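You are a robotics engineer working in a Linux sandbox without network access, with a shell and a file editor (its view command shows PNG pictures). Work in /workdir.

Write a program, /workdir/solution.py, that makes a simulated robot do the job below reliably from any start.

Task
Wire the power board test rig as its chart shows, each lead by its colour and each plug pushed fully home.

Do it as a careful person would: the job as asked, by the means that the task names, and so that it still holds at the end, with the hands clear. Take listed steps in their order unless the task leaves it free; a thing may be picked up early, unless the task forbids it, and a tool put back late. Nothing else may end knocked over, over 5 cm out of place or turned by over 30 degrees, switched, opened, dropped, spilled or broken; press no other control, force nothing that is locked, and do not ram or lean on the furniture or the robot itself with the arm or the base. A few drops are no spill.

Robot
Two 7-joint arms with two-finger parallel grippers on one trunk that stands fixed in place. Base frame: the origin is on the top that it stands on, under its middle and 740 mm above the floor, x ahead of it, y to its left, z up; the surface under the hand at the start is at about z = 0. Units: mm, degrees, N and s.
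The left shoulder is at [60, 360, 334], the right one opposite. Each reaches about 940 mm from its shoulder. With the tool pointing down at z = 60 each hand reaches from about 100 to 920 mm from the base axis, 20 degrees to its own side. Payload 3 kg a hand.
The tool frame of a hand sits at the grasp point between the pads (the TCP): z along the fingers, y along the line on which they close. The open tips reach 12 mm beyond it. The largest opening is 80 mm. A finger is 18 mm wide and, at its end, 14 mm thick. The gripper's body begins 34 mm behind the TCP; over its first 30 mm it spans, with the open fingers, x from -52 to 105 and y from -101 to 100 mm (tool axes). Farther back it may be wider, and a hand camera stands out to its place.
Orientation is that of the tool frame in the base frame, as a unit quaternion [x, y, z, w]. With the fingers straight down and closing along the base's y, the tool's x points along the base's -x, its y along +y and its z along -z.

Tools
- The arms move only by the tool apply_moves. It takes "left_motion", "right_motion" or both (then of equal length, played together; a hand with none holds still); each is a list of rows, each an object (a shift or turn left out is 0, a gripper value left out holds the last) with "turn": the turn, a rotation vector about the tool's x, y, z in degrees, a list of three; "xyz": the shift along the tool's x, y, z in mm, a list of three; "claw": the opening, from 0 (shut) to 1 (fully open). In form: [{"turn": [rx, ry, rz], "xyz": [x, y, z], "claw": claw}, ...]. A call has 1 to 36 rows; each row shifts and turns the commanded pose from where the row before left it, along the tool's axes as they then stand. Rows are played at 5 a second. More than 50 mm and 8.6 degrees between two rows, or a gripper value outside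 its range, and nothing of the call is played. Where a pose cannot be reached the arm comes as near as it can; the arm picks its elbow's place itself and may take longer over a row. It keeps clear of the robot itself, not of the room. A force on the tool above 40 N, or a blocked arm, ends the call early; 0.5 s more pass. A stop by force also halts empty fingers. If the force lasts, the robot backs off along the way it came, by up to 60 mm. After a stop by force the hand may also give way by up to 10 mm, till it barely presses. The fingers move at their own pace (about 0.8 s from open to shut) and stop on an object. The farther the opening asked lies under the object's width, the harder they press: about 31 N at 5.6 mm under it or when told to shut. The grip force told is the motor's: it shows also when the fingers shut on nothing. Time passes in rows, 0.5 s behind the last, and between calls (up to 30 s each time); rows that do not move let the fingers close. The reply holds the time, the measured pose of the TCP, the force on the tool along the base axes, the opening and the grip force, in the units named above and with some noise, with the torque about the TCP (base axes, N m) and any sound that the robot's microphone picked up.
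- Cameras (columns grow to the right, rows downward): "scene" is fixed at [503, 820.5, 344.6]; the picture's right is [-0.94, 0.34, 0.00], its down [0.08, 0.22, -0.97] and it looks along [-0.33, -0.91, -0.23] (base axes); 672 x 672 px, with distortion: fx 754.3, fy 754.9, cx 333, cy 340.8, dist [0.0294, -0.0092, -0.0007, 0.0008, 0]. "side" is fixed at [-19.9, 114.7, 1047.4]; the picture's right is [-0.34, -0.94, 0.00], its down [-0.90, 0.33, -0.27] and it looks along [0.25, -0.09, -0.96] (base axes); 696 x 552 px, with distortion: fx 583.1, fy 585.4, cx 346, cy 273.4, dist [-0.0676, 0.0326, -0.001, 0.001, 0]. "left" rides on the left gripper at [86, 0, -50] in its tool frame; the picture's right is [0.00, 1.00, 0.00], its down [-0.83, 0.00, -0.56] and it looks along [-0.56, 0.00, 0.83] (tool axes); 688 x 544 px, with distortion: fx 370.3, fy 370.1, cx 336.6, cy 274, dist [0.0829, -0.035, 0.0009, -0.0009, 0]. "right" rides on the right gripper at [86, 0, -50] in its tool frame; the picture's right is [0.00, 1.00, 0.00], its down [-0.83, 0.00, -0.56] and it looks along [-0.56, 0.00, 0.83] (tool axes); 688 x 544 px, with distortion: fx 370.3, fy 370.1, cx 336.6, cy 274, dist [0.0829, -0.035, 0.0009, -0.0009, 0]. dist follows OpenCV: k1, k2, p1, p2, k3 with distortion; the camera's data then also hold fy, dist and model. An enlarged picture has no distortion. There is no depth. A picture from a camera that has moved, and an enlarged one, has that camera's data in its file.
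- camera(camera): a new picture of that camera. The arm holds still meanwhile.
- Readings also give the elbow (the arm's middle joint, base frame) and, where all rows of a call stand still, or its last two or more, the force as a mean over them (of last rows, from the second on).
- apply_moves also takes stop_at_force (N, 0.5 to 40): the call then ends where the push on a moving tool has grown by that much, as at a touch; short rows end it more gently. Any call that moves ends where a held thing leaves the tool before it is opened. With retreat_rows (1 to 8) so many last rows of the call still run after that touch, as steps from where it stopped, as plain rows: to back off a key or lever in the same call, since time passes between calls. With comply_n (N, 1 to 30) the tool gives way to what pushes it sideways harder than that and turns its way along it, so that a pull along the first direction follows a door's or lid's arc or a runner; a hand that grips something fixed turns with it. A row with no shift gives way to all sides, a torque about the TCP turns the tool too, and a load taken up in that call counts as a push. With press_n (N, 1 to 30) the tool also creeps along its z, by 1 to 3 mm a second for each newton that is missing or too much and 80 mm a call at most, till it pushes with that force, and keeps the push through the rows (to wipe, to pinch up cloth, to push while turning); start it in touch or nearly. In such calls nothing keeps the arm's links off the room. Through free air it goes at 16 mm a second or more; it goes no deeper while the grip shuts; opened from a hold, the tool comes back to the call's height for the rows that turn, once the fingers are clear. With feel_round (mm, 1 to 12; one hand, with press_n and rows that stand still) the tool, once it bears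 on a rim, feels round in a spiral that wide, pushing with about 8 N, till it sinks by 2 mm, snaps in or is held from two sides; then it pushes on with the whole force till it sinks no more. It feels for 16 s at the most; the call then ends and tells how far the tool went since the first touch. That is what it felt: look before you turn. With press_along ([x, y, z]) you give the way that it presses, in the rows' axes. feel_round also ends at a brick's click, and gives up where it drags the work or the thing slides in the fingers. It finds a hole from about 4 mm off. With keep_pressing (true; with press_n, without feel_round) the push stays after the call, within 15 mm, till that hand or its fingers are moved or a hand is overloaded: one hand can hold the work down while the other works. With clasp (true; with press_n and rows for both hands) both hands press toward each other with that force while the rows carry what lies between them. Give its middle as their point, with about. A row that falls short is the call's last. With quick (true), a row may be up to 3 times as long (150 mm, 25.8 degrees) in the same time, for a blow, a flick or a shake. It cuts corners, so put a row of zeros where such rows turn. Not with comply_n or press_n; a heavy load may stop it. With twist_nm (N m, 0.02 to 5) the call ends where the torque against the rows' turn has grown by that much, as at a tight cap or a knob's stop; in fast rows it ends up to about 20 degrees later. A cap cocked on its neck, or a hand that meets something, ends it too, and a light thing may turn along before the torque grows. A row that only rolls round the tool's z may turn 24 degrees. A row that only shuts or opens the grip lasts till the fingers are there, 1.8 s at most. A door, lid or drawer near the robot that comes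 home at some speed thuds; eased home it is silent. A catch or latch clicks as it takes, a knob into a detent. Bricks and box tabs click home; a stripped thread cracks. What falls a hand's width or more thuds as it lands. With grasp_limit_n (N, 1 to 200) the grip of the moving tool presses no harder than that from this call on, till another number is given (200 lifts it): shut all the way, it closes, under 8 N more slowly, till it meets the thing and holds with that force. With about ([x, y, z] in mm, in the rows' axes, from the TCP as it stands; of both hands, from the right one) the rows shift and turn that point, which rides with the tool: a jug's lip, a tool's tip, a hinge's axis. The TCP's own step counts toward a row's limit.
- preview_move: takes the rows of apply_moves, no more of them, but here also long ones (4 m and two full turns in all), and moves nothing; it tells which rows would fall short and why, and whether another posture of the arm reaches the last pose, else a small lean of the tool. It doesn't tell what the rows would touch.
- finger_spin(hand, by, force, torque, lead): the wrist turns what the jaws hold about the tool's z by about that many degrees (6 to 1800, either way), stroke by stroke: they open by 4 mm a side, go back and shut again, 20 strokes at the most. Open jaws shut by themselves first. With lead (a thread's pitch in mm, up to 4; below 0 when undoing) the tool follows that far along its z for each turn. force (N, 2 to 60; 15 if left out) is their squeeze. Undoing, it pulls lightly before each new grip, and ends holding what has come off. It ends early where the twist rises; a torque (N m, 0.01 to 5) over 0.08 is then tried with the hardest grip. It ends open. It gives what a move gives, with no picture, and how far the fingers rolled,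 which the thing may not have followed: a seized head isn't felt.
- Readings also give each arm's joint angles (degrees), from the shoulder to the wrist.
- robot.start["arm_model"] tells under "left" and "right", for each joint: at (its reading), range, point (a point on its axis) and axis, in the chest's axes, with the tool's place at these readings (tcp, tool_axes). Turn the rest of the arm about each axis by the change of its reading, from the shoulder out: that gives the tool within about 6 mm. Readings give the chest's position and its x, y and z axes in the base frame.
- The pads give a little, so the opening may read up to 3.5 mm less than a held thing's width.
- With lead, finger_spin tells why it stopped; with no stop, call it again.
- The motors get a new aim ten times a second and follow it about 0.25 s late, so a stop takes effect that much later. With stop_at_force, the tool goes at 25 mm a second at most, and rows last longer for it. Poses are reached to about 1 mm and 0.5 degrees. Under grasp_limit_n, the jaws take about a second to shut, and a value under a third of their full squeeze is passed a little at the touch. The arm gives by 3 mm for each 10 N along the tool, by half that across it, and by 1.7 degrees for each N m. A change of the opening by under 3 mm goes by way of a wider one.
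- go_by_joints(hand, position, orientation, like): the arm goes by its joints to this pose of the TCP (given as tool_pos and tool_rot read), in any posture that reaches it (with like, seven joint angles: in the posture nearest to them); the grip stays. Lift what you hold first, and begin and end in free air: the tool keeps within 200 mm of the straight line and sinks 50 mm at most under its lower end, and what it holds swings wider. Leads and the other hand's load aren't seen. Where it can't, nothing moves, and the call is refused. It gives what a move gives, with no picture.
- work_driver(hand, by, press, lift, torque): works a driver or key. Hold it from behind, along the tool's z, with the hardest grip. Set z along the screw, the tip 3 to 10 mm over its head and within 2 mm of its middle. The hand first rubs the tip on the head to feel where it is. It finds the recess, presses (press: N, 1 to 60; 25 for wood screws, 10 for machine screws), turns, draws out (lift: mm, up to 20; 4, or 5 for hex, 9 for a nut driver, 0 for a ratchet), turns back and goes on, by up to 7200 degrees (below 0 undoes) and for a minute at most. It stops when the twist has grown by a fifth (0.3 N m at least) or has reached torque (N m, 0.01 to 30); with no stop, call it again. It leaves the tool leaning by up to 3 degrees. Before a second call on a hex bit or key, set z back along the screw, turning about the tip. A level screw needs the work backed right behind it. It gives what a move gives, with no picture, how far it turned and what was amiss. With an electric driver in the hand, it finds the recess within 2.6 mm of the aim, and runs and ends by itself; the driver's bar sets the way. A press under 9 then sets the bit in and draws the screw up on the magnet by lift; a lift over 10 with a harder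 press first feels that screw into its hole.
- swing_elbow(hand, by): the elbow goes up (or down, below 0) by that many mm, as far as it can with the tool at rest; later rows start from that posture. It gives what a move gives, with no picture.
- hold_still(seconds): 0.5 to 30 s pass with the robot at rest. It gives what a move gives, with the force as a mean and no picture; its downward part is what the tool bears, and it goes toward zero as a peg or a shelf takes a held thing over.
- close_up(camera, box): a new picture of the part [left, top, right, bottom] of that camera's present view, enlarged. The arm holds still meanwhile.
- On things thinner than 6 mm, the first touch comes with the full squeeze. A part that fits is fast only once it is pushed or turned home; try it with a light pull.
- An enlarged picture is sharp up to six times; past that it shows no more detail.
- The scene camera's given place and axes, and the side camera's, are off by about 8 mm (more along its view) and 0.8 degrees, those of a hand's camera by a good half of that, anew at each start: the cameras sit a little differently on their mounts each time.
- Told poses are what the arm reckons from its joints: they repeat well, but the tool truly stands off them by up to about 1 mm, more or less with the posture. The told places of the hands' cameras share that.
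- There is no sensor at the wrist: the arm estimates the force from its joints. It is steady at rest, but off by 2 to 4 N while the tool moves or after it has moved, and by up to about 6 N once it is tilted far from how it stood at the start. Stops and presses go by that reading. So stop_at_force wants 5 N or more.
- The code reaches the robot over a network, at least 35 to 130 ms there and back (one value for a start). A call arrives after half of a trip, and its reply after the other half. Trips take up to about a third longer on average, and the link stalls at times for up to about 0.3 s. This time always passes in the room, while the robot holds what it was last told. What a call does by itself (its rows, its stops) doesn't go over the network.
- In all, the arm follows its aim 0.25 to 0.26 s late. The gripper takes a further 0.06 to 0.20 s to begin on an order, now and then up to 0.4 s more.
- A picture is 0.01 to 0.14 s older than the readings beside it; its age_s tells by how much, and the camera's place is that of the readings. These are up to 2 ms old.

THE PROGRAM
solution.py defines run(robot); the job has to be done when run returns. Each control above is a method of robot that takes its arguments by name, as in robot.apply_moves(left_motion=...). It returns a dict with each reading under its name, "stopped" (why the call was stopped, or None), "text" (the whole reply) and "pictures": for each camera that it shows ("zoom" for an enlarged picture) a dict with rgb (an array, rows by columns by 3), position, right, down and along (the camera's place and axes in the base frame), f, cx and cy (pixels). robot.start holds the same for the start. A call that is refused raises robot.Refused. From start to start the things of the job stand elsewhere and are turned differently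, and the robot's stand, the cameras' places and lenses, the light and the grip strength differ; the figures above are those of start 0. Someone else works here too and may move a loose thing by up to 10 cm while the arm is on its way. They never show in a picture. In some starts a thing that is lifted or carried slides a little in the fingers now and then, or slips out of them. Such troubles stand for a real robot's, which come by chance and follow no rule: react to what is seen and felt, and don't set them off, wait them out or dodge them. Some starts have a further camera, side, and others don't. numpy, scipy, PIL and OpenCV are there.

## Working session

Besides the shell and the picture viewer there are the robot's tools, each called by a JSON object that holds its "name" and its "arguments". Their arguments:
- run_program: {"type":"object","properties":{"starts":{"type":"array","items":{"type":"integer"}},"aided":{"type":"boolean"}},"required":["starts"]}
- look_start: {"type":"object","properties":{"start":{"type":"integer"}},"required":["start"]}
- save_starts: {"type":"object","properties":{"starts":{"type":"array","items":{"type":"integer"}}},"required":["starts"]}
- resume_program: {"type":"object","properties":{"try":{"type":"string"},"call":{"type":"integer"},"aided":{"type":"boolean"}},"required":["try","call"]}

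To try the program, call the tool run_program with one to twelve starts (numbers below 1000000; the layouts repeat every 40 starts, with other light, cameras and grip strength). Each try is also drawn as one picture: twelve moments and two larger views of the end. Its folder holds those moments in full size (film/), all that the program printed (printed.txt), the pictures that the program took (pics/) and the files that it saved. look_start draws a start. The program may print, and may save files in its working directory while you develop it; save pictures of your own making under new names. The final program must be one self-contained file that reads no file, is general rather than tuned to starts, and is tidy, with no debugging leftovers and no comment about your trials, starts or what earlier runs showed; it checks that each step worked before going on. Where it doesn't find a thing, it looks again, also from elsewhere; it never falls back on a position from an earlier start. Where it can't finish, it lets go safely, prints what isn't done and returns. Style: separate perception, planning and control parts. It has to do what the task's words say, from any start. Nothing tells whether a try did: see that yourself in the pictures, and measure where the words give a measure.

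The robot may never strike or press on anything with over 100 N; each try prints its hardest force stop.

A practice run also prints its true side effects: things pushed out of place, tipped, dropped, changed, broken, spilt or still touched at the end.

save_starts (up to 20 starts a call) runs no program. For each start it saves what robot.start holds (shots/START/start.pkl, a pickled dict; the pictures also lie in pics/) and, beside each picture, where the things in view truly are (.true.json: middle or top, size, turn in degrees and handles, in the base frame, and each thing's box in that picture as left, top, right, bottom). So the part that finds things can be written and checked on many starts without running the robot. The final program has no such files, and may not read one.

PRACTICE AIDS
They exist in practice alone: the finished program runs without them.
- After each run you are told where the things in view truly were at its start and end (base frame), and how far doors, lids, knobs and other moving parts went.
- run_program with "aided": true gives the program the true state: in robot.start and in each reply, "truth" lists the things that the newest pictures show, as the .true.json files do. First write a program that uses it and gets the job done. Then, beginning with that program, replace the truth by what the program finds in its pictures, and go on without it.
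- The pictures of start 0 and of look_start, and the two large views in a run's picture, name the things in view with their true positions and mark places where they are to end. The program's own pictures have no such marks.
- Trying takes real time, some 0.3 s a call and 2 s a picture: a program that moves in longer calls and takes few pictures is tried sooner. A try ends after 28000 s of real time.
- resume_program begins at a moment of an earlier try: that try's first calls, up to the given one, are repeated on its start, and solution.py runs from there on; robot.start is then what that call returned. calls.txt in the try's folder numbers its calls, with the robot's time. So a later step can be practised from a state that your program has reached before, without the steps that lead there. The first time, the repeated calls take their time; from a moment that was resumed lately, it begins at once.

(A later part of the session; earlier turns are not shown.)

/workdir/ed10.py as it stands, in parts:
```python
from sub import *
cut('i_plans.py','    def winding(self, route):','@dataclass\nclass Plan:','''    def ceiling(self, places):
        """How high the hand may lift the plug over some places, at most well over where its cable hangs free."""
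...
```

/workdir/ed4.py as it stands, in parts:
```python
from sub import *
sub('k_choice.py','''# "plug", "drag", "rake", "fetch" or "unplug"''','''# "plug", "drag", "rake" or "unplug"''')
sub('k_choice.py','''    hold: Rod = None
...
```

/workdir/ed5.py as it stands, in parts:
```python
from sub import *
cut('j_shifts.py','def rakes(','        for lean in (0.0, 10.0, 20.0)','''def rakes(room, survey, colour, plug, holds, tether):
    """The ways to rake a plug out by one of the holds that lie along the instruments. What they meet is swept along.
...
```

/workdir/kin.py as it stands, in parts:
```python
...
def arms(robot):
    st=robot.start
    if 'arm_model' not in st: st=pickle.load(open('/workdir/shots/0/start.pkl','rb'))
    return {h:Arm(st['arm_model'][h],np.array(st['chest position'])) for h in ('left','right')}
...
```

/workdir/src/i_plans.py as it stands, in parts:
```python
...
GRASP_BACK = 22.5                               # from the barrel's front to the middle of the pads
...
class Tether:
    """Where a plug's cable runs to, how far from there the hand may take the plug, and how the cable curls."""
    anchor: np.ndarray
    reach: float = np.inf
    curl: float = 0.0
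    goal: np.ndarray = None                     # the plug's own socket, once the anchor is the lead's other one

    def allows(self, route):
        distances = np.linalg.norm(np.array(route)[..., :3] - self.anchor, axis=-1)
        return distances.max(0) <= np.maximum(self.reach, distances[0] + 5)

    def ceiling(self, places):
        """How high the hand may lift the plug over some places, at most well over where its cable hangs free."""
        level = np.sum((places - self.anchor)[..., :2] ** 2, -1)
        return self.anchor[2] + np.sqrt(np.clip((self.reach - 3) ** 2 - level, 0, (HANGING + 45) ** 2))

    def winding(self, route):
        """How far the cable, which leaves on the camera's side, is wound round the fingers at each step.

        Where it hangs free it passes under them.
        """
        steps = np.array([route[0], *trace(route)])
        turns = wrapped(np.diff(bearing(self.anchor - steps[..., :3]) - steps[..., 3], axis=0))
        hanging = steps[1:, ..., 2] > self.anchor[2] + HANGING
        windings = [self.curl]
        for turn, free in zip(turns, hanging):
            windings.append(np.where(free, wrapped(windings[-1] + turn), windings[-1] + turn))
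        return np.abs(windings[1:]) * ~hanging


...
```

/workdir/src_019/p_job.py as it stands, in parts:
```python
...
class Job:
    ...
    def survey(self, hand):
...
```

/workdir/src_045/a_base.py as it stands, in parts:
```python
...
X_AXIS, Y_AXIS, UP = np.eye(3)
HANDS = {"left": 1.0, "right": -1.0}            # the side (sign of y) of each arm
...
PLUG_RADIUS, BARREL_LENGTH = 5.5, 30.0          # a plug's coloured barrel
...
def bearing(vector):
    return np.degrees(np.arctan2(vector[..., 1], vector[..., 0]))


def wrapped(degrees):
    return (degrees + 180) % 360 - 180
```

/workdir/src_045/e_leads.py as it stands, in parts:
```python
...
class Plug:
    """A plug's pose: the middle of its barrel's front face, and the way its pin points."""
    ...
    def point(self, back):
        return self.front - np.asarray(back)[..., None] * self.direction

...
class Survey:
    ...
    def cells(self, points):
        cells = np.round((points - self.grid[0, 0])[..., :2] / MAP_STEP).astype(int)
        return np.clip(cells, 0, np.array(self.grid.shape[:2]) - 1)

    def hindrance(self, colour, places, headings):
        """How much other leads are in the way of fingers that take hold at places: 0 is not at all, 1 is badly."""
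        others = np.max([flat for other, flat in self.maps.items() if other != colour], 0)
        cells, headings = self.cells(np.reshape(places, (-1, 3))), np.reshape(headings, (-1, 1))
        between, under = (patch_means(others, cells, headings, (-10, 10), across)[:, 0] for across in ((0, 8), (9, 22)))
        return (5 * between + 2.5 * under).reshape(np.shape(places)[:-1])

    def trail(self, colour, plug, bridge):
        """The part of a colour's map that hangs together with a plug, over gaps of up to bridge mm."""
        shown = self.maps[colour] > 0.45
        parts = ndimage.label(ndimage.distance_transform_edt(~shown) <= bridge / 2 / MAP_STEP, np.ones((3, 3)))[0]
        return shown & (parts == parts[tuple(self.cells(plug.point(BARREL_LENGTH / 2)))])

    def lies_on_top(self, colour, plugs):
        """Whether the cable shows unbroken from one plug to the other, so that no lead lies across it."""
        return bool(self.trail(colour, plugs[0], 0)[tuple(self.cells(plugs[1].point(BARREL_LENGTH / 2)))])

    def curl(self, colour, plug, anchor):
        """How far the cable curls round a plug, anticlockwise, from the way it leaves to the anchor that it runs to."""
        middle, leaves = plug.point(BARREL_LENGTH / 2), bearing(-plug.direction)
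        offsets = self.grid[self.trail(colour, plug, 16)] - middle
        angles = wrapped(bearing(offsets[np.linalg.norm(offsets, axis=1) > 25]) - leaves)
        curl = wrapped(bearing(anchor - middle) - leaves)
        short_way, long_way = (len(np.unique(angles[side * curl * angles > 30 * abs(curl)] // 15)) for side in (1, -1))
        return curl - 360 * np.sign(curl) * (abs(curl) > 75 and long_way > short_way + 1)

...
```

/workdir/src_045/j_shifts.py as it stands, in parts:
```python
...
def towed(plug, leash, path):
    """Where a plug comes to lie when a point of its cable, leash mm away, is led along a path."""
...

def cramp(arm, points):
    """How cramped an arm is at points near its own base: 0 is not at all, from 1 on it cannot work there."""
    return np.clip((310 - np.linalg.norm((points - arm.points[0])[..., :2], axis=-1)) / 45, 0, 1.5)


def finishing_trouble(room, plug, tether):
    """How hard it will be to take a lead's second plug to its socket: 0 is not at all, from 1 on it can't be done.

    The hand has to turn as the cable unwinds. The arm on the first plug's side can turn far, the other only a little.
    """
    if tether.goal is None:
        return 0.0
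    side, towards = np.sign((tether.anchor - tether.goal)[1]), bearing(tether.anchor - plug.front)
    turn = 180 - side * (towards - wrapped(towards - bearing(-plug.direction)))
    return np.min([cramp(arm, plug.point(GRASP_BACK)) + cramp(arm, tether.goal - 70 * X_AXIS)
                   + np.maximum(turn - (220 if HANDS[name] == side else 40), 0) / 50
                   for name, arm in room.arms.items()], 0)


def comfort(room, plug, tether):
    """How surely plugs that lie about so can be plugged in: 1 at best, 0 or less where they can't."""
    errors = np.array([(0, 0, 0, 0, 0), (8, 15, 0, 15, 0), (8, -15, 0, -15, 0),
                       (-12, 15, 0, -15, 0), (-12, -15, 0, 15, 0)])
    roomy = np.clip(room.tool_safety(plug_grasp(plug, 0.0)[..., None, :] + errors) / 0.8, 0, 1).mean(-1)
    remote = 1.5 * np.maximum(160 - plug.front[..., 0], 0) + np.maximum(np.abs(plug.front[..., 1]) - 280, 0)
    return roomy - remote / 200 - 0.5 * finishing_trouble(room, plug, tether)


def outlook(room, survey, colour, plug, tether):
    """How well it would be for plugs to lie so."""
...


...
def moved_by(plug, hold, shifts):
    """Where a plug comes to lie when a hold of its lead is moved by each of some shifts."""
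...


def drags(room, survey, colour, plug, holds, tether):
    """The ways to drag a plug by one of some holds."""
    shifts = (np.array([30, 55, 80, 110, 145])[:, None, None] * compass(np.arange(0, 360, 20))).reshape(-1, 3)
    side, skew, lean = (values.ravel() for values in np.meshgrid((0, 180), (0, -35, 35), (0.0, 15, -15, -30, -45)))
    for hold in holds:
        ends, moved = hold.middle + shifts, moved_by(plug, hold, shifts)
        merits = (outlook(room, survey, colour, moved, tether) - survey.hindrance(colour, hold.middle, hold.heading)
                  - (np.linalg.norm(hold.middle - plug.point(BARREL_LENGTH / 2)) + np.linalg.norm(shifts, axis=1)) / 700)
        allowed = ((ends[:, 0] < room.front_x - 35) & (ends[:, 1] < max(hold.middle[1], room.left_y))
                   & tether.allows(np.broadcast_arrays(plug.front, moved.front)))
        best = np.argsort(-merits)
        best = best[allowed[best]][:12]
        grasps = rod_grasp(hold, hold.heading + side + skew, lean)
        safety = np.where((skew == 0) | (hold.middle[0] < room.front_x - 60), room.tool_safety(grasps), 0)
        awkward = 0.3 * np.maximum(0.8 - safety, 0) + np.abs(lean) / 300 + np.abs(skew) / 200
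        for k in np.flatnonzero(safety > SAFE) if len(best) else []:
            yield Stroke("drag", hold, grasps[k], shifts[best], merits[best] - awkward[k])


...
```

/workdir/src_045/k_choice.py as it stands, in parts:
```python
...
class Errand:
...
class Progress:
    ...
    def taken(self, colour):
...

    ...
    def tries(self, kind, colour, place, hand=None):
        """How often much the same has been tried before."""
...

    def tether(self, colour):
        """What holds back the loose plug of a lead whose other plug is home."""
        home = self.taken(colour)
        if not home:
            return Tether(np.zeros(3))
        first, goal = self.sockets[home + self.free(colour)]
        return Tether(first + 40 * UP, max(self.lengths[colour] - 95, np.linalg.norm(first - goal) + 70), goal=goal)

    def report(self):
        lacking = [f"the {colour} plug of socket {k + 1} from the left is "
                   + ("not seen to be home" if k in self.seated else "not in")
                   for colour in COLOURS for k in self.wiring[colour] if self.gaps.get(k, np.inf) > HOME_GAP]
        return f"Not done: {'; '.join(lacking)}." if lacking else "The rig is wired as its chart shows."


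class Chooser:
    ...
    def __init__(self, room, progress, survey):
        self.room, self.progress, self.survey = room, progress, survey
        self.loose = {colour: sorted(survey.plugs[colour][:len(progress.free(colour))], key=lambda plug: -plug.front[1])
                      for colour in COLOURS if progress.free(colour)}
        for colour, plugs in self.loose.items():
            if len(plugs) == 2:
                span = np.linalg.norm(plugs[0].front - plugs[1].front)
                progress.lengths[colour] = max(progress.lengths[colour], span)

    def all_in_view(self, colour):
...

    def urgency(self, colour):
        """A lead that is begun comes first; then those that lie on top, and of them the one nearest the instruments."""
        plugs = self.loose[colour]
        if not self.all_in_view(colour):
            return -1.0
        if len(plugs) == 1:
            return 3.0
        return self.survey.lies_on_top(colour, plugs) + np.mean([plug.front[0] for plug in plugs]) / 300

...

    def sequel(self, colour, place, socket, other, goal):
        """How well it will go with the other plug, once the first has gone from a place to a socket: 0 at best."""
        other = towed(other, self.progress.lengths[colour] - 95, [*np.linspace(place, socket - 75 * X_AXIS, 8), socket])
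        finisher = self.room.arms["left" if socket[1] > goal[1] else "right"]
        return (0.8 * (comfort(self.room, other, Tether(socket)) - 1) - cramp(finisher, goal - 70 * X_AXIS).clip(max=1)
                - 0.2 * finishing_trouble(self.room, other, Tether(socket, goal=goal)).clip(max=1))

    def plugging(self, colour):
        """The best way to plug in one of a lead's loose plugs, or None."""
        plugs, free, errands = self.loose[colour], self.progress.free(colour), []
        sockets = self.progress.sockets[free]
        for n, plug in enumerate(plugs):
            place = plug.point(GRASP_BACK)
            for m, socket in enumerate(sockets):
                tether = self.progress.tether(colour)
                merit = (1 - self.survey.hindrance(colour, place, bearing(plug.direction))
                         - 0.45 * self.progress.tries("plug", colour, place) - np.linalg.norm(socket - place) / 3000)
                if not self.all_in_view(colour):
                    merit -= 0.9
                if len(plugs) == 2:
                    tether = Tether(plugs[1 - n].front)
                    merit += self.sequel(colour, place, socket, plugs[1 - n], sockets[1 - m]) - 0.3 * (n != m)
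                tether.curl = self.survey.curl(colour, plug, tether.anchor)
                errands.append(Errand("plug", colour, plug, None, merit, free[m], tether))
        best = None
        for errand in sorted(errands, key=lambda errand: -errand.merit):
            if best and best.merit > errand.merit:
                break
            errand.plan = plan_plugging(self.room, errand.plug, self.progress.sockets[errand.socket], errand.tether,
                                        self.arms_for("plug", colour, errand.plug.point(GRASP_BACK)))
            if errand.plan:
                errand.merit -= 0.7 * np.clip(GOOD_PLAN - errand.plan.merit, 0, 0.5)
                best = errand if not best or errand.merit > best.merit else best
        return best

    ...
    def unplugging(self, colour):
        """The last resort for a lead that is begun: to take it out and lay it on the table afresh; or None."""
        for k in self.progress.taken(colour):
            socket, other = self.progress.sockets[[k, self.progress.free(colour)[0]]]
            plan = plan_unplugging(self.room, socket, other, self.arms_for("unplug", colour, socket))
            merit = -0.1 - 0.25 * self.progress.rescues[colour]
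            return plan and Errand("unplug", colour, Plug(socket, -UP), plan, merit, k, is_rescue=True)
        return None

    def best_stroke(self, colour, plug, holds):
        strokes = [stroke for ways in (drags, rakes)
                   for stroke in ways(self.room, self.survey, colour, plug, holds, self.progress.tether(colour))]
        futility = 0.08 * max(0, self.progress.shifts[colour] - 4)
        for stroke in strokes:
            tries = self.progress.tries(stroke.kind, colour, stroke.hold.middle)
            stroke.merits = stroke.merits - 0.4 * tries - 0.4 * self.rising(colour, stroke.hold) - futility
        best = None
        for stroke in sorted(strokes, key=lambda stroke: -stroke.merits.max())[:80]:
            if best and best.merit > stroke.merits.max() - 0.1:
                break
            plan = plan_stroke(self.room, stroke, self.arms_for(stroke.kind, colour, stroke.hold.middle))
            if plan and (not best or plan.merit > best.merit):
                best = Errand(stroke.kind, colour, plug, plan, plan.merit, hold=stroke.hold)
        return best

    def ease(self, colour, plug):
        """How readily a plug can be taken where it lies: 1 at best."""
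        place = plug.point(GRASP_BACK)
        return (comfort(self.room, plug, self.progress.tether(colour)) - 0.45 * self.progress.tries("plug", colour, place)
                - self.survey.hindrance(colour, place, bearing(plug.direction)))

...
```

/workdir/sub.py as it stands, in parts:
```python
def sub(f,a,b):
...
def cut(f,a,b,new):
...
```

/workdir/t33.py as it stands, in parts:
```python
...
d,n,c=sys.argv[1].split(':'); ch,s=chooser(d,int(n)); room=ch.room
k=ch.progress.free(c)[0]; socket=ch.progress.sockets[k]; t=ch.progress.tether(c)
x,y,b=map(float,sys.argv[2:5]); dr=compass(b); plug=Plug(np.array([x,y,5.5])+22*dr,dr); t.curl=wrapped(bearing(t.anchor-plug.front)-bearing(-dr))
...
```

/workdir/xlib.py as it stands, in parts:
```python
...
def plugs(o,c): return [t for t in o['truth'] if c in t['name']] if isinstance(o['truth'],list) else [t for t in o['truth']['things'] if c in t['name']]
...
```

```bash
cd /workdir; cat > ed11.py <<'E'
from sub import *
# --- planning
sub('i_plans.py','''the lead's other one

    def allows''','''the lead's other one
    mate: Plug = None                           # the lead's other plug, as long as that is loose

    def allows''')
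sub('j_shifts.py','''def cramp(arm, points):''','''def left_behind(plug, length, start, socket):
    """Where a lead's other plug comes to lie when the first goes from start to a socket. The stiff cable pushes too."""
    plug = towed(plug, length - 75, [*np.linspace(start, socket - 75 * X_AXIS, 8), socket - 40 * X_AXIS])
    slack = length - 103 - np.linalg.norm((plug.point(BARREL_LENGTH / 2) - socket)[:2])
    return Plug(plug.point(-min(slack, 28 + 0.3 * slack)), plug.direction)


def cramp(arm, points):''')
cut('j_shifts.py','    The hand has to turn as the cable unwinds.','def comfort(','''    The hand has to turn as the cable unwinds, or else the other way with the plug held high.
    Each arm can turn far one way, and only a little the other way.
    """
    if tether.goal is None:
        return 0.0
    side, towards = np.sign((tether.anchor - tether.goal)[1]), bearing(tether.anchor - plug.front)
    turn = 180 - side * (towards - wrapped(towards - bearing(-plug.direction)))
    troubles = []
    for name, arm in room.arms.items():
        unwinding, winding = (220, 40) if HANDS[name] == side else (40, 220)
        excess = np.minimum(np.maximum(turn - unwinding, 0), 20 + np.maximum(360 - turn - winding, 0))
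        troubles.append(cramp(arm, plug.point(GRASP_BACK)) + cramp(arm, tether.goal - 70 * X_AXIS) + excess / 50)
    return np.min(troubles, 0)


''')
sub('j_shifts.py','''def drags(room,''','''def harm_to_mate(room, tether, hold, shifts):
    """How much worse the lead's other plug will lie after each of some shifts of a hold, which tow it or push it."""
    if tether.mate is None:
        return 0.0
    moved = moved_by(tether.mate, hold, shifts)
    slack = np.linalg.norm(tether.mate.front - hold.middle) - np.linalg.norm(moved.front - hold.middle - shifts, axis=1)
    moved = Plug(moved.point(-0.8 * slack), moved.direction)
    return np.maximum(comfort(room, tether.mate, tether) - comfort(room, moved, tether), 0)


def drags(room,''')
cut('j_shifts.py','        merits = (outlook(room, survey, colour, moved, tether)','        allowed =','''        way = np.linalg.norm(hold.middle - plug.point(BARREL_LENGTH / 2)) + np.linalg.norm(shifts, axis=1)
        merits = (outlook(room, survey, colour, moved, tether) - survey.hindrance(colour, hold.middle, hold.heading)
                  - 0.4 * harm_to_mate(room, tether, hold, shifts) - way / 700)
''')
cut('e_leads.py','    def lies_on_top(','    def curl(','''    def joined(self, colour, plugs, bridge):
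        """Whether the cable shows from one plug to the other. Where it shows without a gap, no lead lies across it."""
        return bool(self.trail(colour, plugs[0], bridge)[tuple(self.cells(plugs[1].point(BARREL_LENGTH / 2)))])

''')
sub('k_choice.py','self.survey.lies_on_top(colour, plugs)','self.survey.joined(colour, plugs, 0)')
sub('k_choice.py','''            if len(plugs) == 2:
                span =''','''            if len(plugs) == 2 and (not progress.lengths[colour] or survey.joined(colour, plugs, 16)):
                span =''')
cut('k_choice.py','    def tether(self, colour):','    def report(','')
sub('k_choice.py','''    def urgency(self''','''    def tether(self, colour, plug):
        """What a loose plug's cable runs to."""
        home = self.progress.taken(colour)
        if home:
            first, goal = self.progress.sockets[home + self.progress.free(colour)]
            reach = max(self.progress.lengths[colour] - 95, np.linalg.norm(first - goal) + 70)
            return Tether(first + 40 * UP, reach, goal=goal)
        mate = next((other for other in self.loose[colour] if other is not plug), None)
        return Tether(mate.front if mate else plug.point(300), mate=mate)

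    def urgency(self''')
cut('k_choice.py','    def sequel(','        best = None','''    def sequel(self, colour, place, socket, other, goal):
        """How well it will go with the other plug, once the first has gone from a place to a socket: 0 at best.

        Where the first plug overtakes it, there is no telling how it will lie.
        """
        overtaken = np.clip(1 - (other.front - socket + 75 * X_AXIS) @ other.direction / 80, 0, 1)
        other = left_behind(other, self.progress.lengths[colour], place, socket)
        finisher = self.room.arms["left" if socket[1] > goal[1] else "right"]
        return (0.8 * (comfort(self.room, other, Tether(socket)) - 1) - cramp(finisher, goal - 70 * X_AXIS).clip(max=1)
                - 0.2 * finishing_trouble(self.room, other, Tether(socket, goal=goal)).clip(max=1) - 0.3 * overtaken)

    def plugging(self, colour):
        """The best way to plug in one of a lead's loose plugs, or None."""
        free, errands = self.progress.free(colour), []
        sockets = self.progress.sockets[free]
        for n, plug in enumerate(self.loose[colour]):
            place, tether = plug.point(GRASP_BACK), self.tether(colour, plug)
            tether.curl = self.survey.curl(colour, plug, tether.anchor)
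            for m, socket in enumerate(sockets):
                merit = (1 - self.survey.hindrance(colour, place, bearing(plug.direction))
                         - 0.45 * self.progress.tries("plug", colour, place) - np.linalg.norm(socket - place) / 3000)
                if not self.all_in_view(colour):
                    merit -= 0.9
                if tether.mate:
                    merit += self.sequel(colour, place, socket, tether.mate, sockets[1 - m]) - 0.3 * (n != m)
                errands.append(Errand("plug", colour, plug, None, merit, free[m], tether))
''')
sub('k_choice.py','holds, self.progress.tether(colour))]','holds, self.tether(colour, plug))]')
sub('k_choice.py','''        return (comfort(self.room, plug, self.progress.tether(colour)) - 0.45 * self.progress.tries("plug", colour, place)
                - self.survey.hindrance(colour, place, bearing(plug.direction)))''','''        return (comfort(self.room, plug, self.tether(colour, plug)) - 0.45 * self.progress.tries("plug", colour, place)
                - self.survey.hindrance(colour, place, bearing(plug.direction)))''')
sub('k_choice.py','merit = -0.1 - 0.25 * self.progress.rescues[colour]','merit = -0.45 - 0.25 * self.progress.rescues[colour]')
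E
python3 ed11.py; sed -i 's/ch.progress.tether(c)/ch.tether(c,ch.loose[c][0])/g' sv.py t31.py t32.py t33.py; cat t28.py; (python3 t28.py 045_start44 045_start28 045_start40 045_start46 > o1.txt 2>&1 & python3 t28.py 045_start42 045_start47 045_start48 045_start51 > o2.txt 2>&1; wait); cat o1.txt o2.txt | cut -c1-150 | head -150
```

```text
"redo all choices of some runs; show those that differ"
from sv import *
import time
np.set_printoptions(precision=0,suppress=True,linewidth=200)
for d in sys.argv[1:]:
    L=open(f'runs/{d}/log.txt').read().split('\n'); cp=None; same=0
    for l in L:
        if l.startswith('CHECKPOINT'): cp=int(l.split()[1])
        if l.startswith('DO'):
            ch,s=chooser(d,cp); t=time.time(); e=ch.next_errand()
            new=re.sub(r' +',' ',f'{e.colour} {dev_errand(e)}' if e else 'None'); old=re.sub(r' +',' ',l.split(' ',2)[2])
            sig=lambda s:re.sub(r' m [-0-9./]+','',s).split(' at ')[0]
            if sig(new)!=sig(old):
                c=lambda s:s.replace('. ',' ').replace('.]',']').replace('[ ','[').replace(' s None','')[:(60 if ' plug ' in s[:14] else 105)]
                print(d,cp,'\n   old',c(old),'\n   new',c(new),flush=True)
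            else: same+=1
    print(d,'same',same,flush=True)
045_start44 118 
   old green plug left m 0.85/0.67 plug [245 63] s 7 at [237 42 13  
   new green drag left m 0.58/0.58 plug [201 -252] at [209 -156 12 260 0] to [251 -121 18 260 0]
045_start44 308 
   old green plug right m 0.43/0.25 plug [234 140] s 7 at [214 133  
   new blue drag left m 0.47/0.47 plug [195 -329] at [190 -225 12 55 0] to [215 -82 18 55 0]
045_start44 395 
   old red drag right m 0.25/0.25 plug [46 109] at [50 97 14 65 15] to [186 146 20 65 15] 
   new blue rake left m 0.96/0.96 plug [186 -112] at [204 -126 13 180 0] to [186 -126 13 180 0]
045_start44 439 
   old red drag left m 0.41/0.41 plug [81 -150] at [86 -137 12 70 0] to [161 -165 18 70 0] 
   new blue drag left m 0.96/0.96 plug [188 -116] at [188 -130 12 90 0] to [165 -111 18 90 0]
045_start44 464 
   old red plug left m 0.51/0.65 plug [159 -174] s 2 at [163 -151 1 
   new blue drag left m 0.74/0.74 plug [186 -114] at [189 -208 12 80 0] to [219 -208 18 80 0]
045_start44 549 
   old green unplug left m -0.10/0.00 plug [308 -169] s 7 at [308 -169 70 180 -6] to [209 -90 43 180 6] 
   new blue rake left m 0.94/0.94 plug [182 -111] at [200 -125 13 180 0] to [182 -125 13 180 0]
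045_start44 626 
   old green drag right m 0.77/0.77 plug [246 103] at [257 99 14 340 -15] to [184 -27 20 340 -15] 
   new blue drag left m 0.88/0.88 plug [171 -126] at [171 -140 12 90 0] to [166 -111 18 90 0]
045_start44 644 
   old green drag right m 0.84/0.84 plug [192 197] at [178 202 12 -20 0] to [192 123 18 -20 0] 
   new blue drag left m 0.97/0.97 plug [172 -126] at [172 -140 12 90 0] to [167 -111 18 90 0]
045_start44 667 
   old green drag right m 0.85/0.85 plug [156 154] at [204 154 12 190 0] to [209 124 18 190 0] 
   new blue drag left m 0.96/0.96 plug [171 -126] at [171 -140 12 90 0] to [166 -111 18 90 0]
045_start44 689 
   old green plug left m -0.04/0.41 plug [197 108] s 7 at [179 118  
   new blue drag left m 0.87/0.87 plug [172 -125] at [172 -139 12 90 0] to [167 -109 18 90 0]
045_start44 782 
   old green plug right m -0.53/0.36 plug [195 109] s 7 at [177 119 
   new blue drag left m 0.86/0.86 plug [172 -124] at [172 -138 12 90 0] to [188 -112 18 90 0]
045_start44 822 
   old green drag right m 0.83/0.83 plug [146 130] at [225 126 12 180 0] to [230 97 18 180 0] 
   new blue drag left m 0.96/0.96 plug [172 -125] at [172 -139 12 90 0] to [167 -109 18 90 0]
045_start44 843 
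   old green rake right m 0.95/0.95 plug [189 104] at [207 113 13 180 0] to [178 113 13 180 0] 
   new blue drag left m 0.96/0.96 plug [172 -126] at [172 -140 12 90 0] to [167 -111 18 90 0]
045_start44 864 
   old green drag right m 0.85/0.85 plug [176 105] at [221 168 12 180 0] to [216 197 18 180 0] 
   new blue drag left m 0.95/0.95 plug [171 -126] at [171 -140 12 90 0] to [166 -111 18 90 0]
045_start44 885 
   old green drag right m 0.79/0.79 plug [184 68] at [211 200 12 180 0] to [239 210 18 180 0] 
   new blue drag left m 0.86/0.86 plug [172 -125] at [172 -139 12 90 0] to [167 -109 18 90 0]
045_start44 949 
   old green drag right m 0.80/0.80 plug [190 161] at [183 173 12 -60 0] to [198 147 18 -60 0] 
   new blue drag left m 0.97/0.97 plug [172 -125] at [172 -139 12 90 0] to [167 -109 18 90 0]
045_start44 992 
   old green drag right m 0.61/0.61 plug [164 119] at [178 119 12 180 0] to [173 89 18 180 0] 
   new blue drag left m 0.96/0.96 plug [172 -126] at [172 -140 12 90 0] to [167 -111 18 90 0]
045_start44 1013 
   old green drag left m 0.50/0.50 plug [156 88] at [224 92 12 10 0] to [201 73 18 10 0] 
   new blue drag left m 0.97/0.97 plug [172 -126] at [172 -140 12 90 0] to [167 -111 18 90 0]
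045_start44 1036 
   old green drag left m 0.51/0.51 plug [132 66] at [146 66 12 360 0] to [175 56 18 360 0] 
   new blue drag left m 0.87/0.87 plug [171 -126] at [171 -140 12 90 0] to [166 -111 18 90 0]
045_start44 1061 
   old green plug right m 0.30/-0.28 plug [185 141] s 7 at [185 162 
   new blue drag left m 0.89/0.89 plug [171 -126] at [171 -140 12 90 0] to [166 -111 18 90 0]
045_start44 1106 
   old green drag right m 0.46/0.46 plug [185 142] at [185 156 12 -90 0] to [170 131 18 -90 0] 
   new blue drag left m 0.94/0.94 plug [172 -126] at [172 -140 12 90 0] to [167 -111 18 90 0]
045_start44 1131 
   old green plug right m 0.06/-0.16 plug [174 118] s 7 at [170 138 
   new blue drag left m 0.94/0.94 plug [172 -124] at [172 -138 12 90 0] to [188 -112 18 90 0]
045_start44 1192 
   old green drag left m -0.05/-0.05 plug [195 40] at [197 26 12 315 0] to [178 -82 18 315 0] 
   new blue drag left m 0.93/0.93 plug [172 -124] at [172 -138 12 90 0] to [188 -112 18 90 0]
045_start44 1283 
   old blue drag left m -0.89/-0.89 plug [194 -450] at [179 -251 14 55 15] to [204 -108 20 55 15] 
   new blue drag left m 0.89/0.89 plug [172 -124] at [172 -138 12 90 0] to [188 -112 18 90 0]
045_start44 1327 
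   old blue drag left m 0.57/0.57 plug [262 2] at [229 -55 12 25 0] to [174 -55 18 25 0] 
   new blue drag right m 0.60/0.60 plug [262 2] at [229 -55 12 25 0] to [189 14 18 25 0]
045_start44 same 14
045_start28 59 
   old green plug right m 0.67/0.48 plug [225 95] s 7 at [229 73 13 
   new green plug left m 0.61/0.75 plug [239 -225] s 9 at [239 -202
045_start28 168 
   old black plug left m 0.94/0.68 plug [195 -192] s 5 at [195 -170 
   new black plug right m 0.85/0.66 plug [230 236] s 1 at [230 214 
045_start28 384 
   old red drag right m 0.49/0.49 plug [46 186] at [64 119 12 100 0] to [209 119 18 100 0] 
   new yellow plug left m 0.55/0.71 plug [205 7] s 4 at [213 28 13 
045_start28 452 
   old red plug left m 0.83/0.56 plug [151 55] s 2 at [162 74 13 60 
   new red plug right m 0.83/0.53 plug [151 55] s 2 at [162 74 13 6
045_start28 486 
   old red plug left m 0.90/0.53 plug [177 41] s 2 at [185 61 15 70 
   new red plug right m 0.90/0.54 plug [177 41] s 2 at [185 62 13 7
045_start28 534 
   old yellow drag right m 0.77/0.77 plug [206 8] at [221 54 12 260 0] to [226 83 18 260 0] 
   new yellow drag right m 0.42/0.42 plug [182 313] at [208 272 12 310 0] to [182 130 18 310 0]
045_start28 same 12
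045_start40 354 
   old blue plug right m 0.41/0.44 plug [204 -98] s 6 at [204 -118  
   new red plug right m 0.94/0.76 plug [205 234] s 0 at [209 211 13
045_start40 525 
   old yellow plug left m 0.81/0.71 plug [238 -109] s 4 at [234 -86 
   new yellow plug right m 0.91/0.68 plug [149 203] s 3 at [156 182
045_start40 568 
   old yellow drag left m 0.86/0.86 plug [180 155] at [192 144 14 140 -15] to [197 115 20 140 -15] 
   new yellow plug right m 0.94/0.72 plug [180 155] s 3 at [197 140
045_start40 same 15
045_start46 145 
   old yellow drag left m 0.57/0.57 plug [259 213] at [291 124 12 100 0] to [286 153 18 100 0] 
   new yellow plug left m 0.34/0.29 plug [259 213] s 3 at [267 190 
045_start46 211 
   old blue plug right m 0.90/0.67 plug [154 111] s 6 at [157 90 15 
   new blue plug left m 0.80/0.76 plug [204 -204] s 8 at [204 -181 
045_start46 422 
   old black rake right m 0.82/0.82 plug [292 184] at [310 172 13 180 0] to [245 172 13 180 0] 
   new black plug left m 0.74/0.60 plug [241 -234] s 5 at [241 -211
045_start46 450 
   old black rake right m 0.66/0.66 plug [273 191] at [290 177 13 180 0] to [250 177 13 180 0] 
   new black plug left m 0.77/0.62 plug [240 -234] s 5 at [240 -211
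045_start46 479 
   old black drag right m 0.61/0.61 plug [271 191] at [261 128 12 225 0] to [210 109 18 225 0] 
   new black plug left m 0.77/0.60 plug [241 -234] s 5 at [241 -211
045_start46 same 17
045_start42 279 
   old yellow plug right m 0.70/0.74 plug [151 152] s 3 at [147 130 
   new yellow plug left m 0.83/0.67 plug [165 -171] s 4 at [165 -14
045_start42 389 
   old blue plug right m 0.94/0.53 plug [176 71] s 6 at [199 67 13  
   new blue plug left m 0.80/0.52 plug [176 71] s 6 at [199 67 13 -
045_start42 410 
   old yellow plug right m 0.43/0.77 plug [235 95] s 3 at [243 74 1 
   new yellow rake right m 0.89/0.89 plug [235 95] at [262 82 13 180 0] to [239 82 13 180 0]
045_start42 480 
   old blue drag left m 0.71/0.71 plug [111 -128] at [118 -140 12 300 0] to [158 -71 18 300 0] 
   new blue plug left m 0.92/0.47 plug [111 -128] s 6 at [122 -146 
045_start42 503 
   old blue plug right m 0.58/-0.25 plug [159 -60] s 6 at [159 -82  
   new blue plug left m 0.93/0.47 plug [159 -60] s 6 at [159 -82 13
045_start42 620 
   old yellow drag right m 0.20/0.67 plug [328 67] at [206 80 12 30 0] to [145 131 18 30 0] 
   new yellow plug right m 0.14/0.57 plug [243 63] s 4 at [229 46 1
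045_start42 772 
   old yellow drag right m 0.35/0.35 plug [117 104] at [166 162 12 0 0] to [251 92 18 0 0] 
   new red drag left m 0.93/0.93 plug [246 -22] at [191 18 12 140 0] to [214 37 18 140 0]
045_start42 858 
   old yellow drag right m 0.27/0.27 plug [119 107] at [172 140 12 150 0] to [234 89 18 150 0] 
   new red drag left m 0.93/0.93 plug [246 -23] at [191 18 12 140 0] to [214 37 18 140 0]
045_start42 942 
   old red drag right m 0.33/0.33 plug [-4 190] at [41 159 12 295 0] to [186 159 18 295 0] 
   new yellow plug right m 0.14/0.72 plug [142 91] s 3 at [142 114 
045_start42 967 
   old red drag right m 0.84/0.84 plug [273 14] at [189 2 12 330 0] to [203 81 18 330 0] 
```

```bash
cd /workdir && ls && wc -l src/*.py && cat src/k_choice.py
```

```text
cl.py
cv.py
dev.py
ds.py
e1.py
e2.py
e3.py
e4.py
e5.py
ed1.py
ed10.py
ed11.py
ed2.py
ed3.py
ed4.py
ed5.py
ed6.py
ed7.py
ed8.py
ed9.py
ft.py
geo.py
kin.py
lg.sh
load.py
lx.sh
mem.txt
mk.sh
mont.py
o1.txt
o1b.txt
o2.txt
o2b.txt
ov.sh
pics
rg.py
runs
second.pkl
shots
sm.py
sn.py
snap.py
solution.py
sp.py
src
src_019
src_024
src_035
src_038
src_039
src_045
start0
sub.py
sv.py
sv2.py
t.py
t10.py
t11.py
t12.py
t13.py
t14.py
t15.py
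t16.py
t17.py
t18.py
t19.py
t2.py
t20.py
t21.py
t22.py
t23.py
t24.py
t25.py
t26.py
t27.py
t28.py
t29.py
t3.py
t30.py
t31.py
t32.py
t33.py
t34.py
t35.py
t36.py
t4.py
t5.py
t6.py
t7.py
t8.py
t9.py
tr.py
truth.py
v
vw.py
xlib.py
zh.py
    66 src/a_base.py
    80 src/b_view.py
    89 src/c_sockets.py
    47 src/d_things.py
   245 src/e_leads.py
   201 src/g_arm.py
   132 src/h_routes.py
   253 src/i_plans.py
   165 src/j_shifts.py
   228 src/k_choice.py
   152 src/m_control.py
   297 src/n_skills.py
   198 src/p_job.py
  2153 total


# ---- What to do next -----------------------------------------------------------------

FAIR_MERIT = 0.3                                # an errand under this waits while there is a better one
HOME_GAP = 1.1                                  # a plug that stands no prouder than this is home
MOST_PUSHES = 6                                 # for one plug


@dataclass
class Errand:
    kind: str                                   # "plug", "drag", "rake" or "unplug"
    colour: str
    plug: Plug                                  # the plug that it is for
    plan: Plan
    merit: float
    socket: int = None
    tether: Tether = None
    hold: Rod = None
    is_rescue: bool = False                     # whether it unplugs a lead or pulls at one whose plug is not in view


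class Progress:
    """What the job knows of the rig, what is done and what has been tried."""

    def __init__(self, sockets, wiring):
        self.sockets, self.wiring = sockets, wiring
        self.seated = set()                             # the sockets that hold their plug
        self.used = set()                               # the sockets that have ever held it
        self.gaps = {}                                  # how proud those plugs stand that are not in doubt
        self.pushes = Counter()                         # how often each socket's plug has been pushed again
        self.shifts = Counter()                         # how often each lead has been shifted to no avail so far
        self.rescues = Counter()                        # how often each lead has had a rescue
        self.lengths = dict.fromkeys(COLOURS, 0.0)      # the greatest span that each lead has shown
        self.tried = []                                 # kind, colour, hand and place of the errands so far

    def free(self, colour):
        return [k for k in self.wiring[colour] if k not in self.seated]

    def taken(self, colour):
        return [k for k in self.wiring[colour] if k in self.seated]

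    def set_seated(self, k, seated):
        self.seated = self.seated | {k} if seated else self.seated - {k}
        self.used |= self.seated
        for colour in COLOURS:
            if k in self.wiring[colour]:
                self.shifts[colour] = 0

    def in_doubt(self):
        return sorted(self.seated - set(self.gaps))

    def to_push(self):
        return [k for k, gap in self.gaps.items() if gap > HOME_GAP and self.pushes[k] < MOST_PUSHES]

    def note(self, errand):
        self.shifts[errand.colour] += errand.hold is not None
        self.rescues[errand.colour] += errand.is_rescue
        place = errand.hold.middle if errand.hold else errand.plug.point(GRASP_BACK)
        self.tried.append((errand.kind, errand.colour, errand.plan.hand, place))

    def tries(self, kind, colour, place, hand=None):
        """How often much the same has been tried before."""
        return sum((kind, colour) == past[:2] and hand in (None, past[2]) and np.linalg.norm((place - past[3])[:2]) < 14
                   for past in self.tried)

    def report(self):
        lacking = [f"the {colour} plug of socket {k + 1} from the left is "
                   + ("not seen to be home" if k in self.seated else "not in")
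                   for colour in COLOURS for k in self.wiring[colour] if self.gaps.get(k, np.inf) > HOME_GAP]
        return f"Not done: {'; '.join(lacking)}." if lacking else "The rig is wired as its chart shows."


class Chooser:
    """Picks the next errand from a survey."""

    def __init__(self, room, progress, survey):
        self.room, self.progress, self.survey = room, progress, survey
        self.loose = {colour: sorted(survey.plugs[colour][:len(progress.free(colour))], key=lambda plug: -plug.front[1])
                      for colour in COLOURS if progress.free(colour)}
        for colour, plugs in self.loose.items():
            if len(plugs) == 2 and (not progress.lengths[colour] or survey.joined(colour, plugs, 16)):
                span = np.linalg.norm(plugs[0].front - plugs[1].front)
                progress.lengths[colour] = max(progress.lengths[colour], span)

    def all_in_view(self, colour):
        return len(self.loose[colour]) == len(self.progress.free(colour))

    def tether(self, colour, plug):
        """What a loose plug's cable runs to."""
        home = self.progress.taken(colour)
        if home:
            first, goal = self.progress.sockets[home + self.progress.free(colour)]
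            reach = max(self.progress.lengths[colour] - 95, np.linalg.norm(first - goal) + 70)
            return Tether(first + 40 * UP, reach, goal=goal)
        mate = next((other for other in self.loose[colour] if other is not plug), None)
        return Tether(mate.front if mate else plug.point(300), mate=mate)

    def urgency(self, colour):
        """A lead that is begun comes first; then those that lie on top, and of them the one nearest the instruments."""
        plugs = self.loose[colour]
        if not self.all_in_view(colour):
            return -1.0
        if len(plugs) == 1:
            return 3.0
        return self.survey.joined(colour, plugs, 0) + np.mean([plug.front[0] for plug in plugs]) / 300

    def arms_for(self, kind, colour, place):
        """The arms that have failed least at this."""
        tries = {name: self.progress.tries(kind, colour, place, name) for name in HANDS}
        return [self.room.arms[name] for name in HANDS if tries[name] == min(tries.values())]

    def sequel(self, colour, place, socket, other, goal):
        """How well it will go with the other plug, once the first has gone from a place to a socket: 0 at best.

        Where the first plug overtakes it, there is no telling how it will lie.
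        """
        overtaken = np.clip(1 - (other.front - socket + 75 * X_AXIS) @ other.direction / 80, 0, 1)
        other = left_behind(other, self.progress.lengths[colour], place, socket)
        finisher = self.room.arms["left" if socket[1] > goal[1] else "right"]
        return (0.8 * (comfort(self.room, other, Tether(socket)) - 1) - cramp(finisher, goal - 70 * X_AXIS).clip(max=1)
                - 0.2 * finishing_trouble(self.room, other, Tether(socket, goal=goal)).clip(max=1) - 0.3 * overtaken)

    def plugging(self, colour):
        """The best way to plug in one of a lead's loose plugs, or None."""
        free, errands = self.progress.free(colour), []
        sockets = self.progress.sockets[free]
        for n, plug in enumerate(self.loose[colour]):
            place, tether = plug.point(GRASP_BACK), self.tether(colour, plug)
            tether.curl = self.survey.curl(colour, plug, tether.anchor)
            for m, socket in enumerate(sockets):
                merit = (1 - self.survey.hindrance(colour, place, bearing(plug.direction))
                         - 0.45 * self.progress.tries("plug", colour, place) - np.linalg.norm(socket - place) / 3000)
                if not self.all_in_view(colour):
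                    merit -= 0.9
                if tether.mate:
                    merit += self.sequel(colour, place, socket, tether.mate, sockets[1 - m]) - 0.3 * (n != m)
                errands.append(Errand("plug", colour, plug, None, merit, free[m], tether))
        best = None
        for errand in sorted(errands, key=lambda errand: -errand.merit):
            if best and best.merit > errand.merit:
                break
            errand.plan = plan_plugging(self.room, errand.plug, self.progress.sockets[errand.socket], errand.tether,
                                        self.arms_for("plug", colour, errand.plug.point(GRASP_BACK)))
            if errand.plan:
                errand.merit -= 0.7 * np.clip(GOOD_PLAN - errand.plan.merit, 0, 0.5)
                best = errand if not best or errand.merit > best.merit else best
        return best

    def rising(self, colour, hold):
        """How near a hold is to where its cable rises from the table to a socket: 0 is far from it, 1 too near."""
        distances = np.linalg.norm(self.progress.sockets[self.progress.taken(colour)] - hold.middle, axis=1)
        return np.max((140 - distances) / 55, initial=0) * (hold.radius < PLUG_RADIUS)

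    def holds(self, colour, plug, shown):
        """Places on the cable to move a plug by."""
        return [hold for hold in self.survey.cable_holds(colour, shown)
                if 45 < np.linalg.norm(hold.middle - plug.front) < 240 and self.rising(colour, hold) < 1]

    def shifting(self, colour, plug):
        """The best way to bring a plug out into the open, or None."""
        holds = self.holds(colour, plug, self.survey.trail(colour, plug, 16))
        return self.best_stroke(colour, plug, [barrel_of(plug), *holds])

    def fetching(self, colour):
        """The best way to bring out a plug that is not in view and may lie on an instrument, or None."""
        shown = self.survey.maps[colour] > 0.45
        if not shown.any():
            return None
        socket = min(self.progress.sockets[self.progress.free(colour)],
                     key=lambda socket: np.linalg.norm(self.survey.grid[shown] - socket, axis=1).min())
        plug = Plug(np.append(socket[:2] + (20, 0), PLUG_RADIUS), X_AXIS)
        errand = self.best_stroke(colour, plug, self.holds(colour, plug, shown))
        return errand and replace(errand, merit=0.2 - 0.25 * self.progress.rescues[colour], is_rescue=True)

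    def unplugging(self, colour):
        """The last resort for a lead that is begun: to take it out and lay it on the table afresh; or None."""
        for k in self.progress.taken(colour):
            socket, other = self.progress.sockets[[k, self.progress.free(colour)[0]]]
            plan = plan_unplugging(self.room, socket, other, self.arms_for("unplug", colour, socket))
            merit = -0.45 - 0.25 * self.progress.rescues[colour]
            return plan and Errand("unplug", colour, Plug(socket, -UP), plan, merit, k, is_rescue=True)
        return None

    def best_stroke(self, colour, plug, holds):
        strokes = [stroke for ways in (drags, rakes)
                   for stroke in ways(self.room, self.survey, colour, plug, holds, self.tether(colour, plug))]
        futility = 0.08 * max(0, self.progress.shifts[colour] - 4)
        for stroke in strokes:
            tries = self.progress.tries(stroke.kind, colour, stroke.hold.middle)
            stroke.merits = stroke.merits - 0.4 * tries - 0.4 * self.rising(colour, stroke.hold) - futility
        best = None
        for stroke in sorted(strokes, key=lambda stroke: -stroke.merits.max())[:80]:
            if best and best.merit > stroke.merits.max() - 0.1:
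                break
            plan = plan_stroke(self.room, stroke, self.arms_for(stroke.kind, colour, stroke.hold.middle))
            if plan and (not best or plan.merit > best.merit):
                best = Errand(stroke.kind, colour, plug, plan, plan.merit, hold=stroke.hold)
        return best

    def ease(self, colour, plug):
        """How readily a plug can be taken where it lies: 1 at best."""
        place = plug.point(GRASP_BACK)
        return (comfort(self.room, plug, self.tether(colour, plug)) - 0.45 * self.progress.tries("plug", colour, place)
                - self.survey.hindrance(colour, place, bearing(plug.direction)))

    def errand_for(self, colour):
        """The next step for a lead: to plug it in if that looks well, else to shift its worse placed plug."""
        plugging = self.plugging(colour)
        if plugging and (plugging.merit > 0.55 or not self.all_in_view(colour)):
            return plugging
        for plug in sorted(self.loose[colour], key=lambda plug: self.ease(colour, plug)):
            wanted = not plugging or plugging.merit < 0 or self.ease(colour, plug) < 0.5
            shifting = wanted and self.shifting(colour, plug)
            if shifting and (not plugging or shifting.merit > plugging.merit):
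                return shifting
        return plugging

    def next_errand(self):
        errands = []
        for colour in sorted(self.loose, key=self.urgency, reverse=True):
            errand = self.errand_for(colour)
            if errand and errand.merit > FAIR_MERIT:
                return errand
            errands.append(errand)
        errands += [self.fetching(colour) for colour in self.loose if not self.all_in_view(colour)]
        errands += [self.unplugging(colour) for colour in self.loose]
        return max(filter(None, errands), key=lambda errand: errand.merit, default=None)
```

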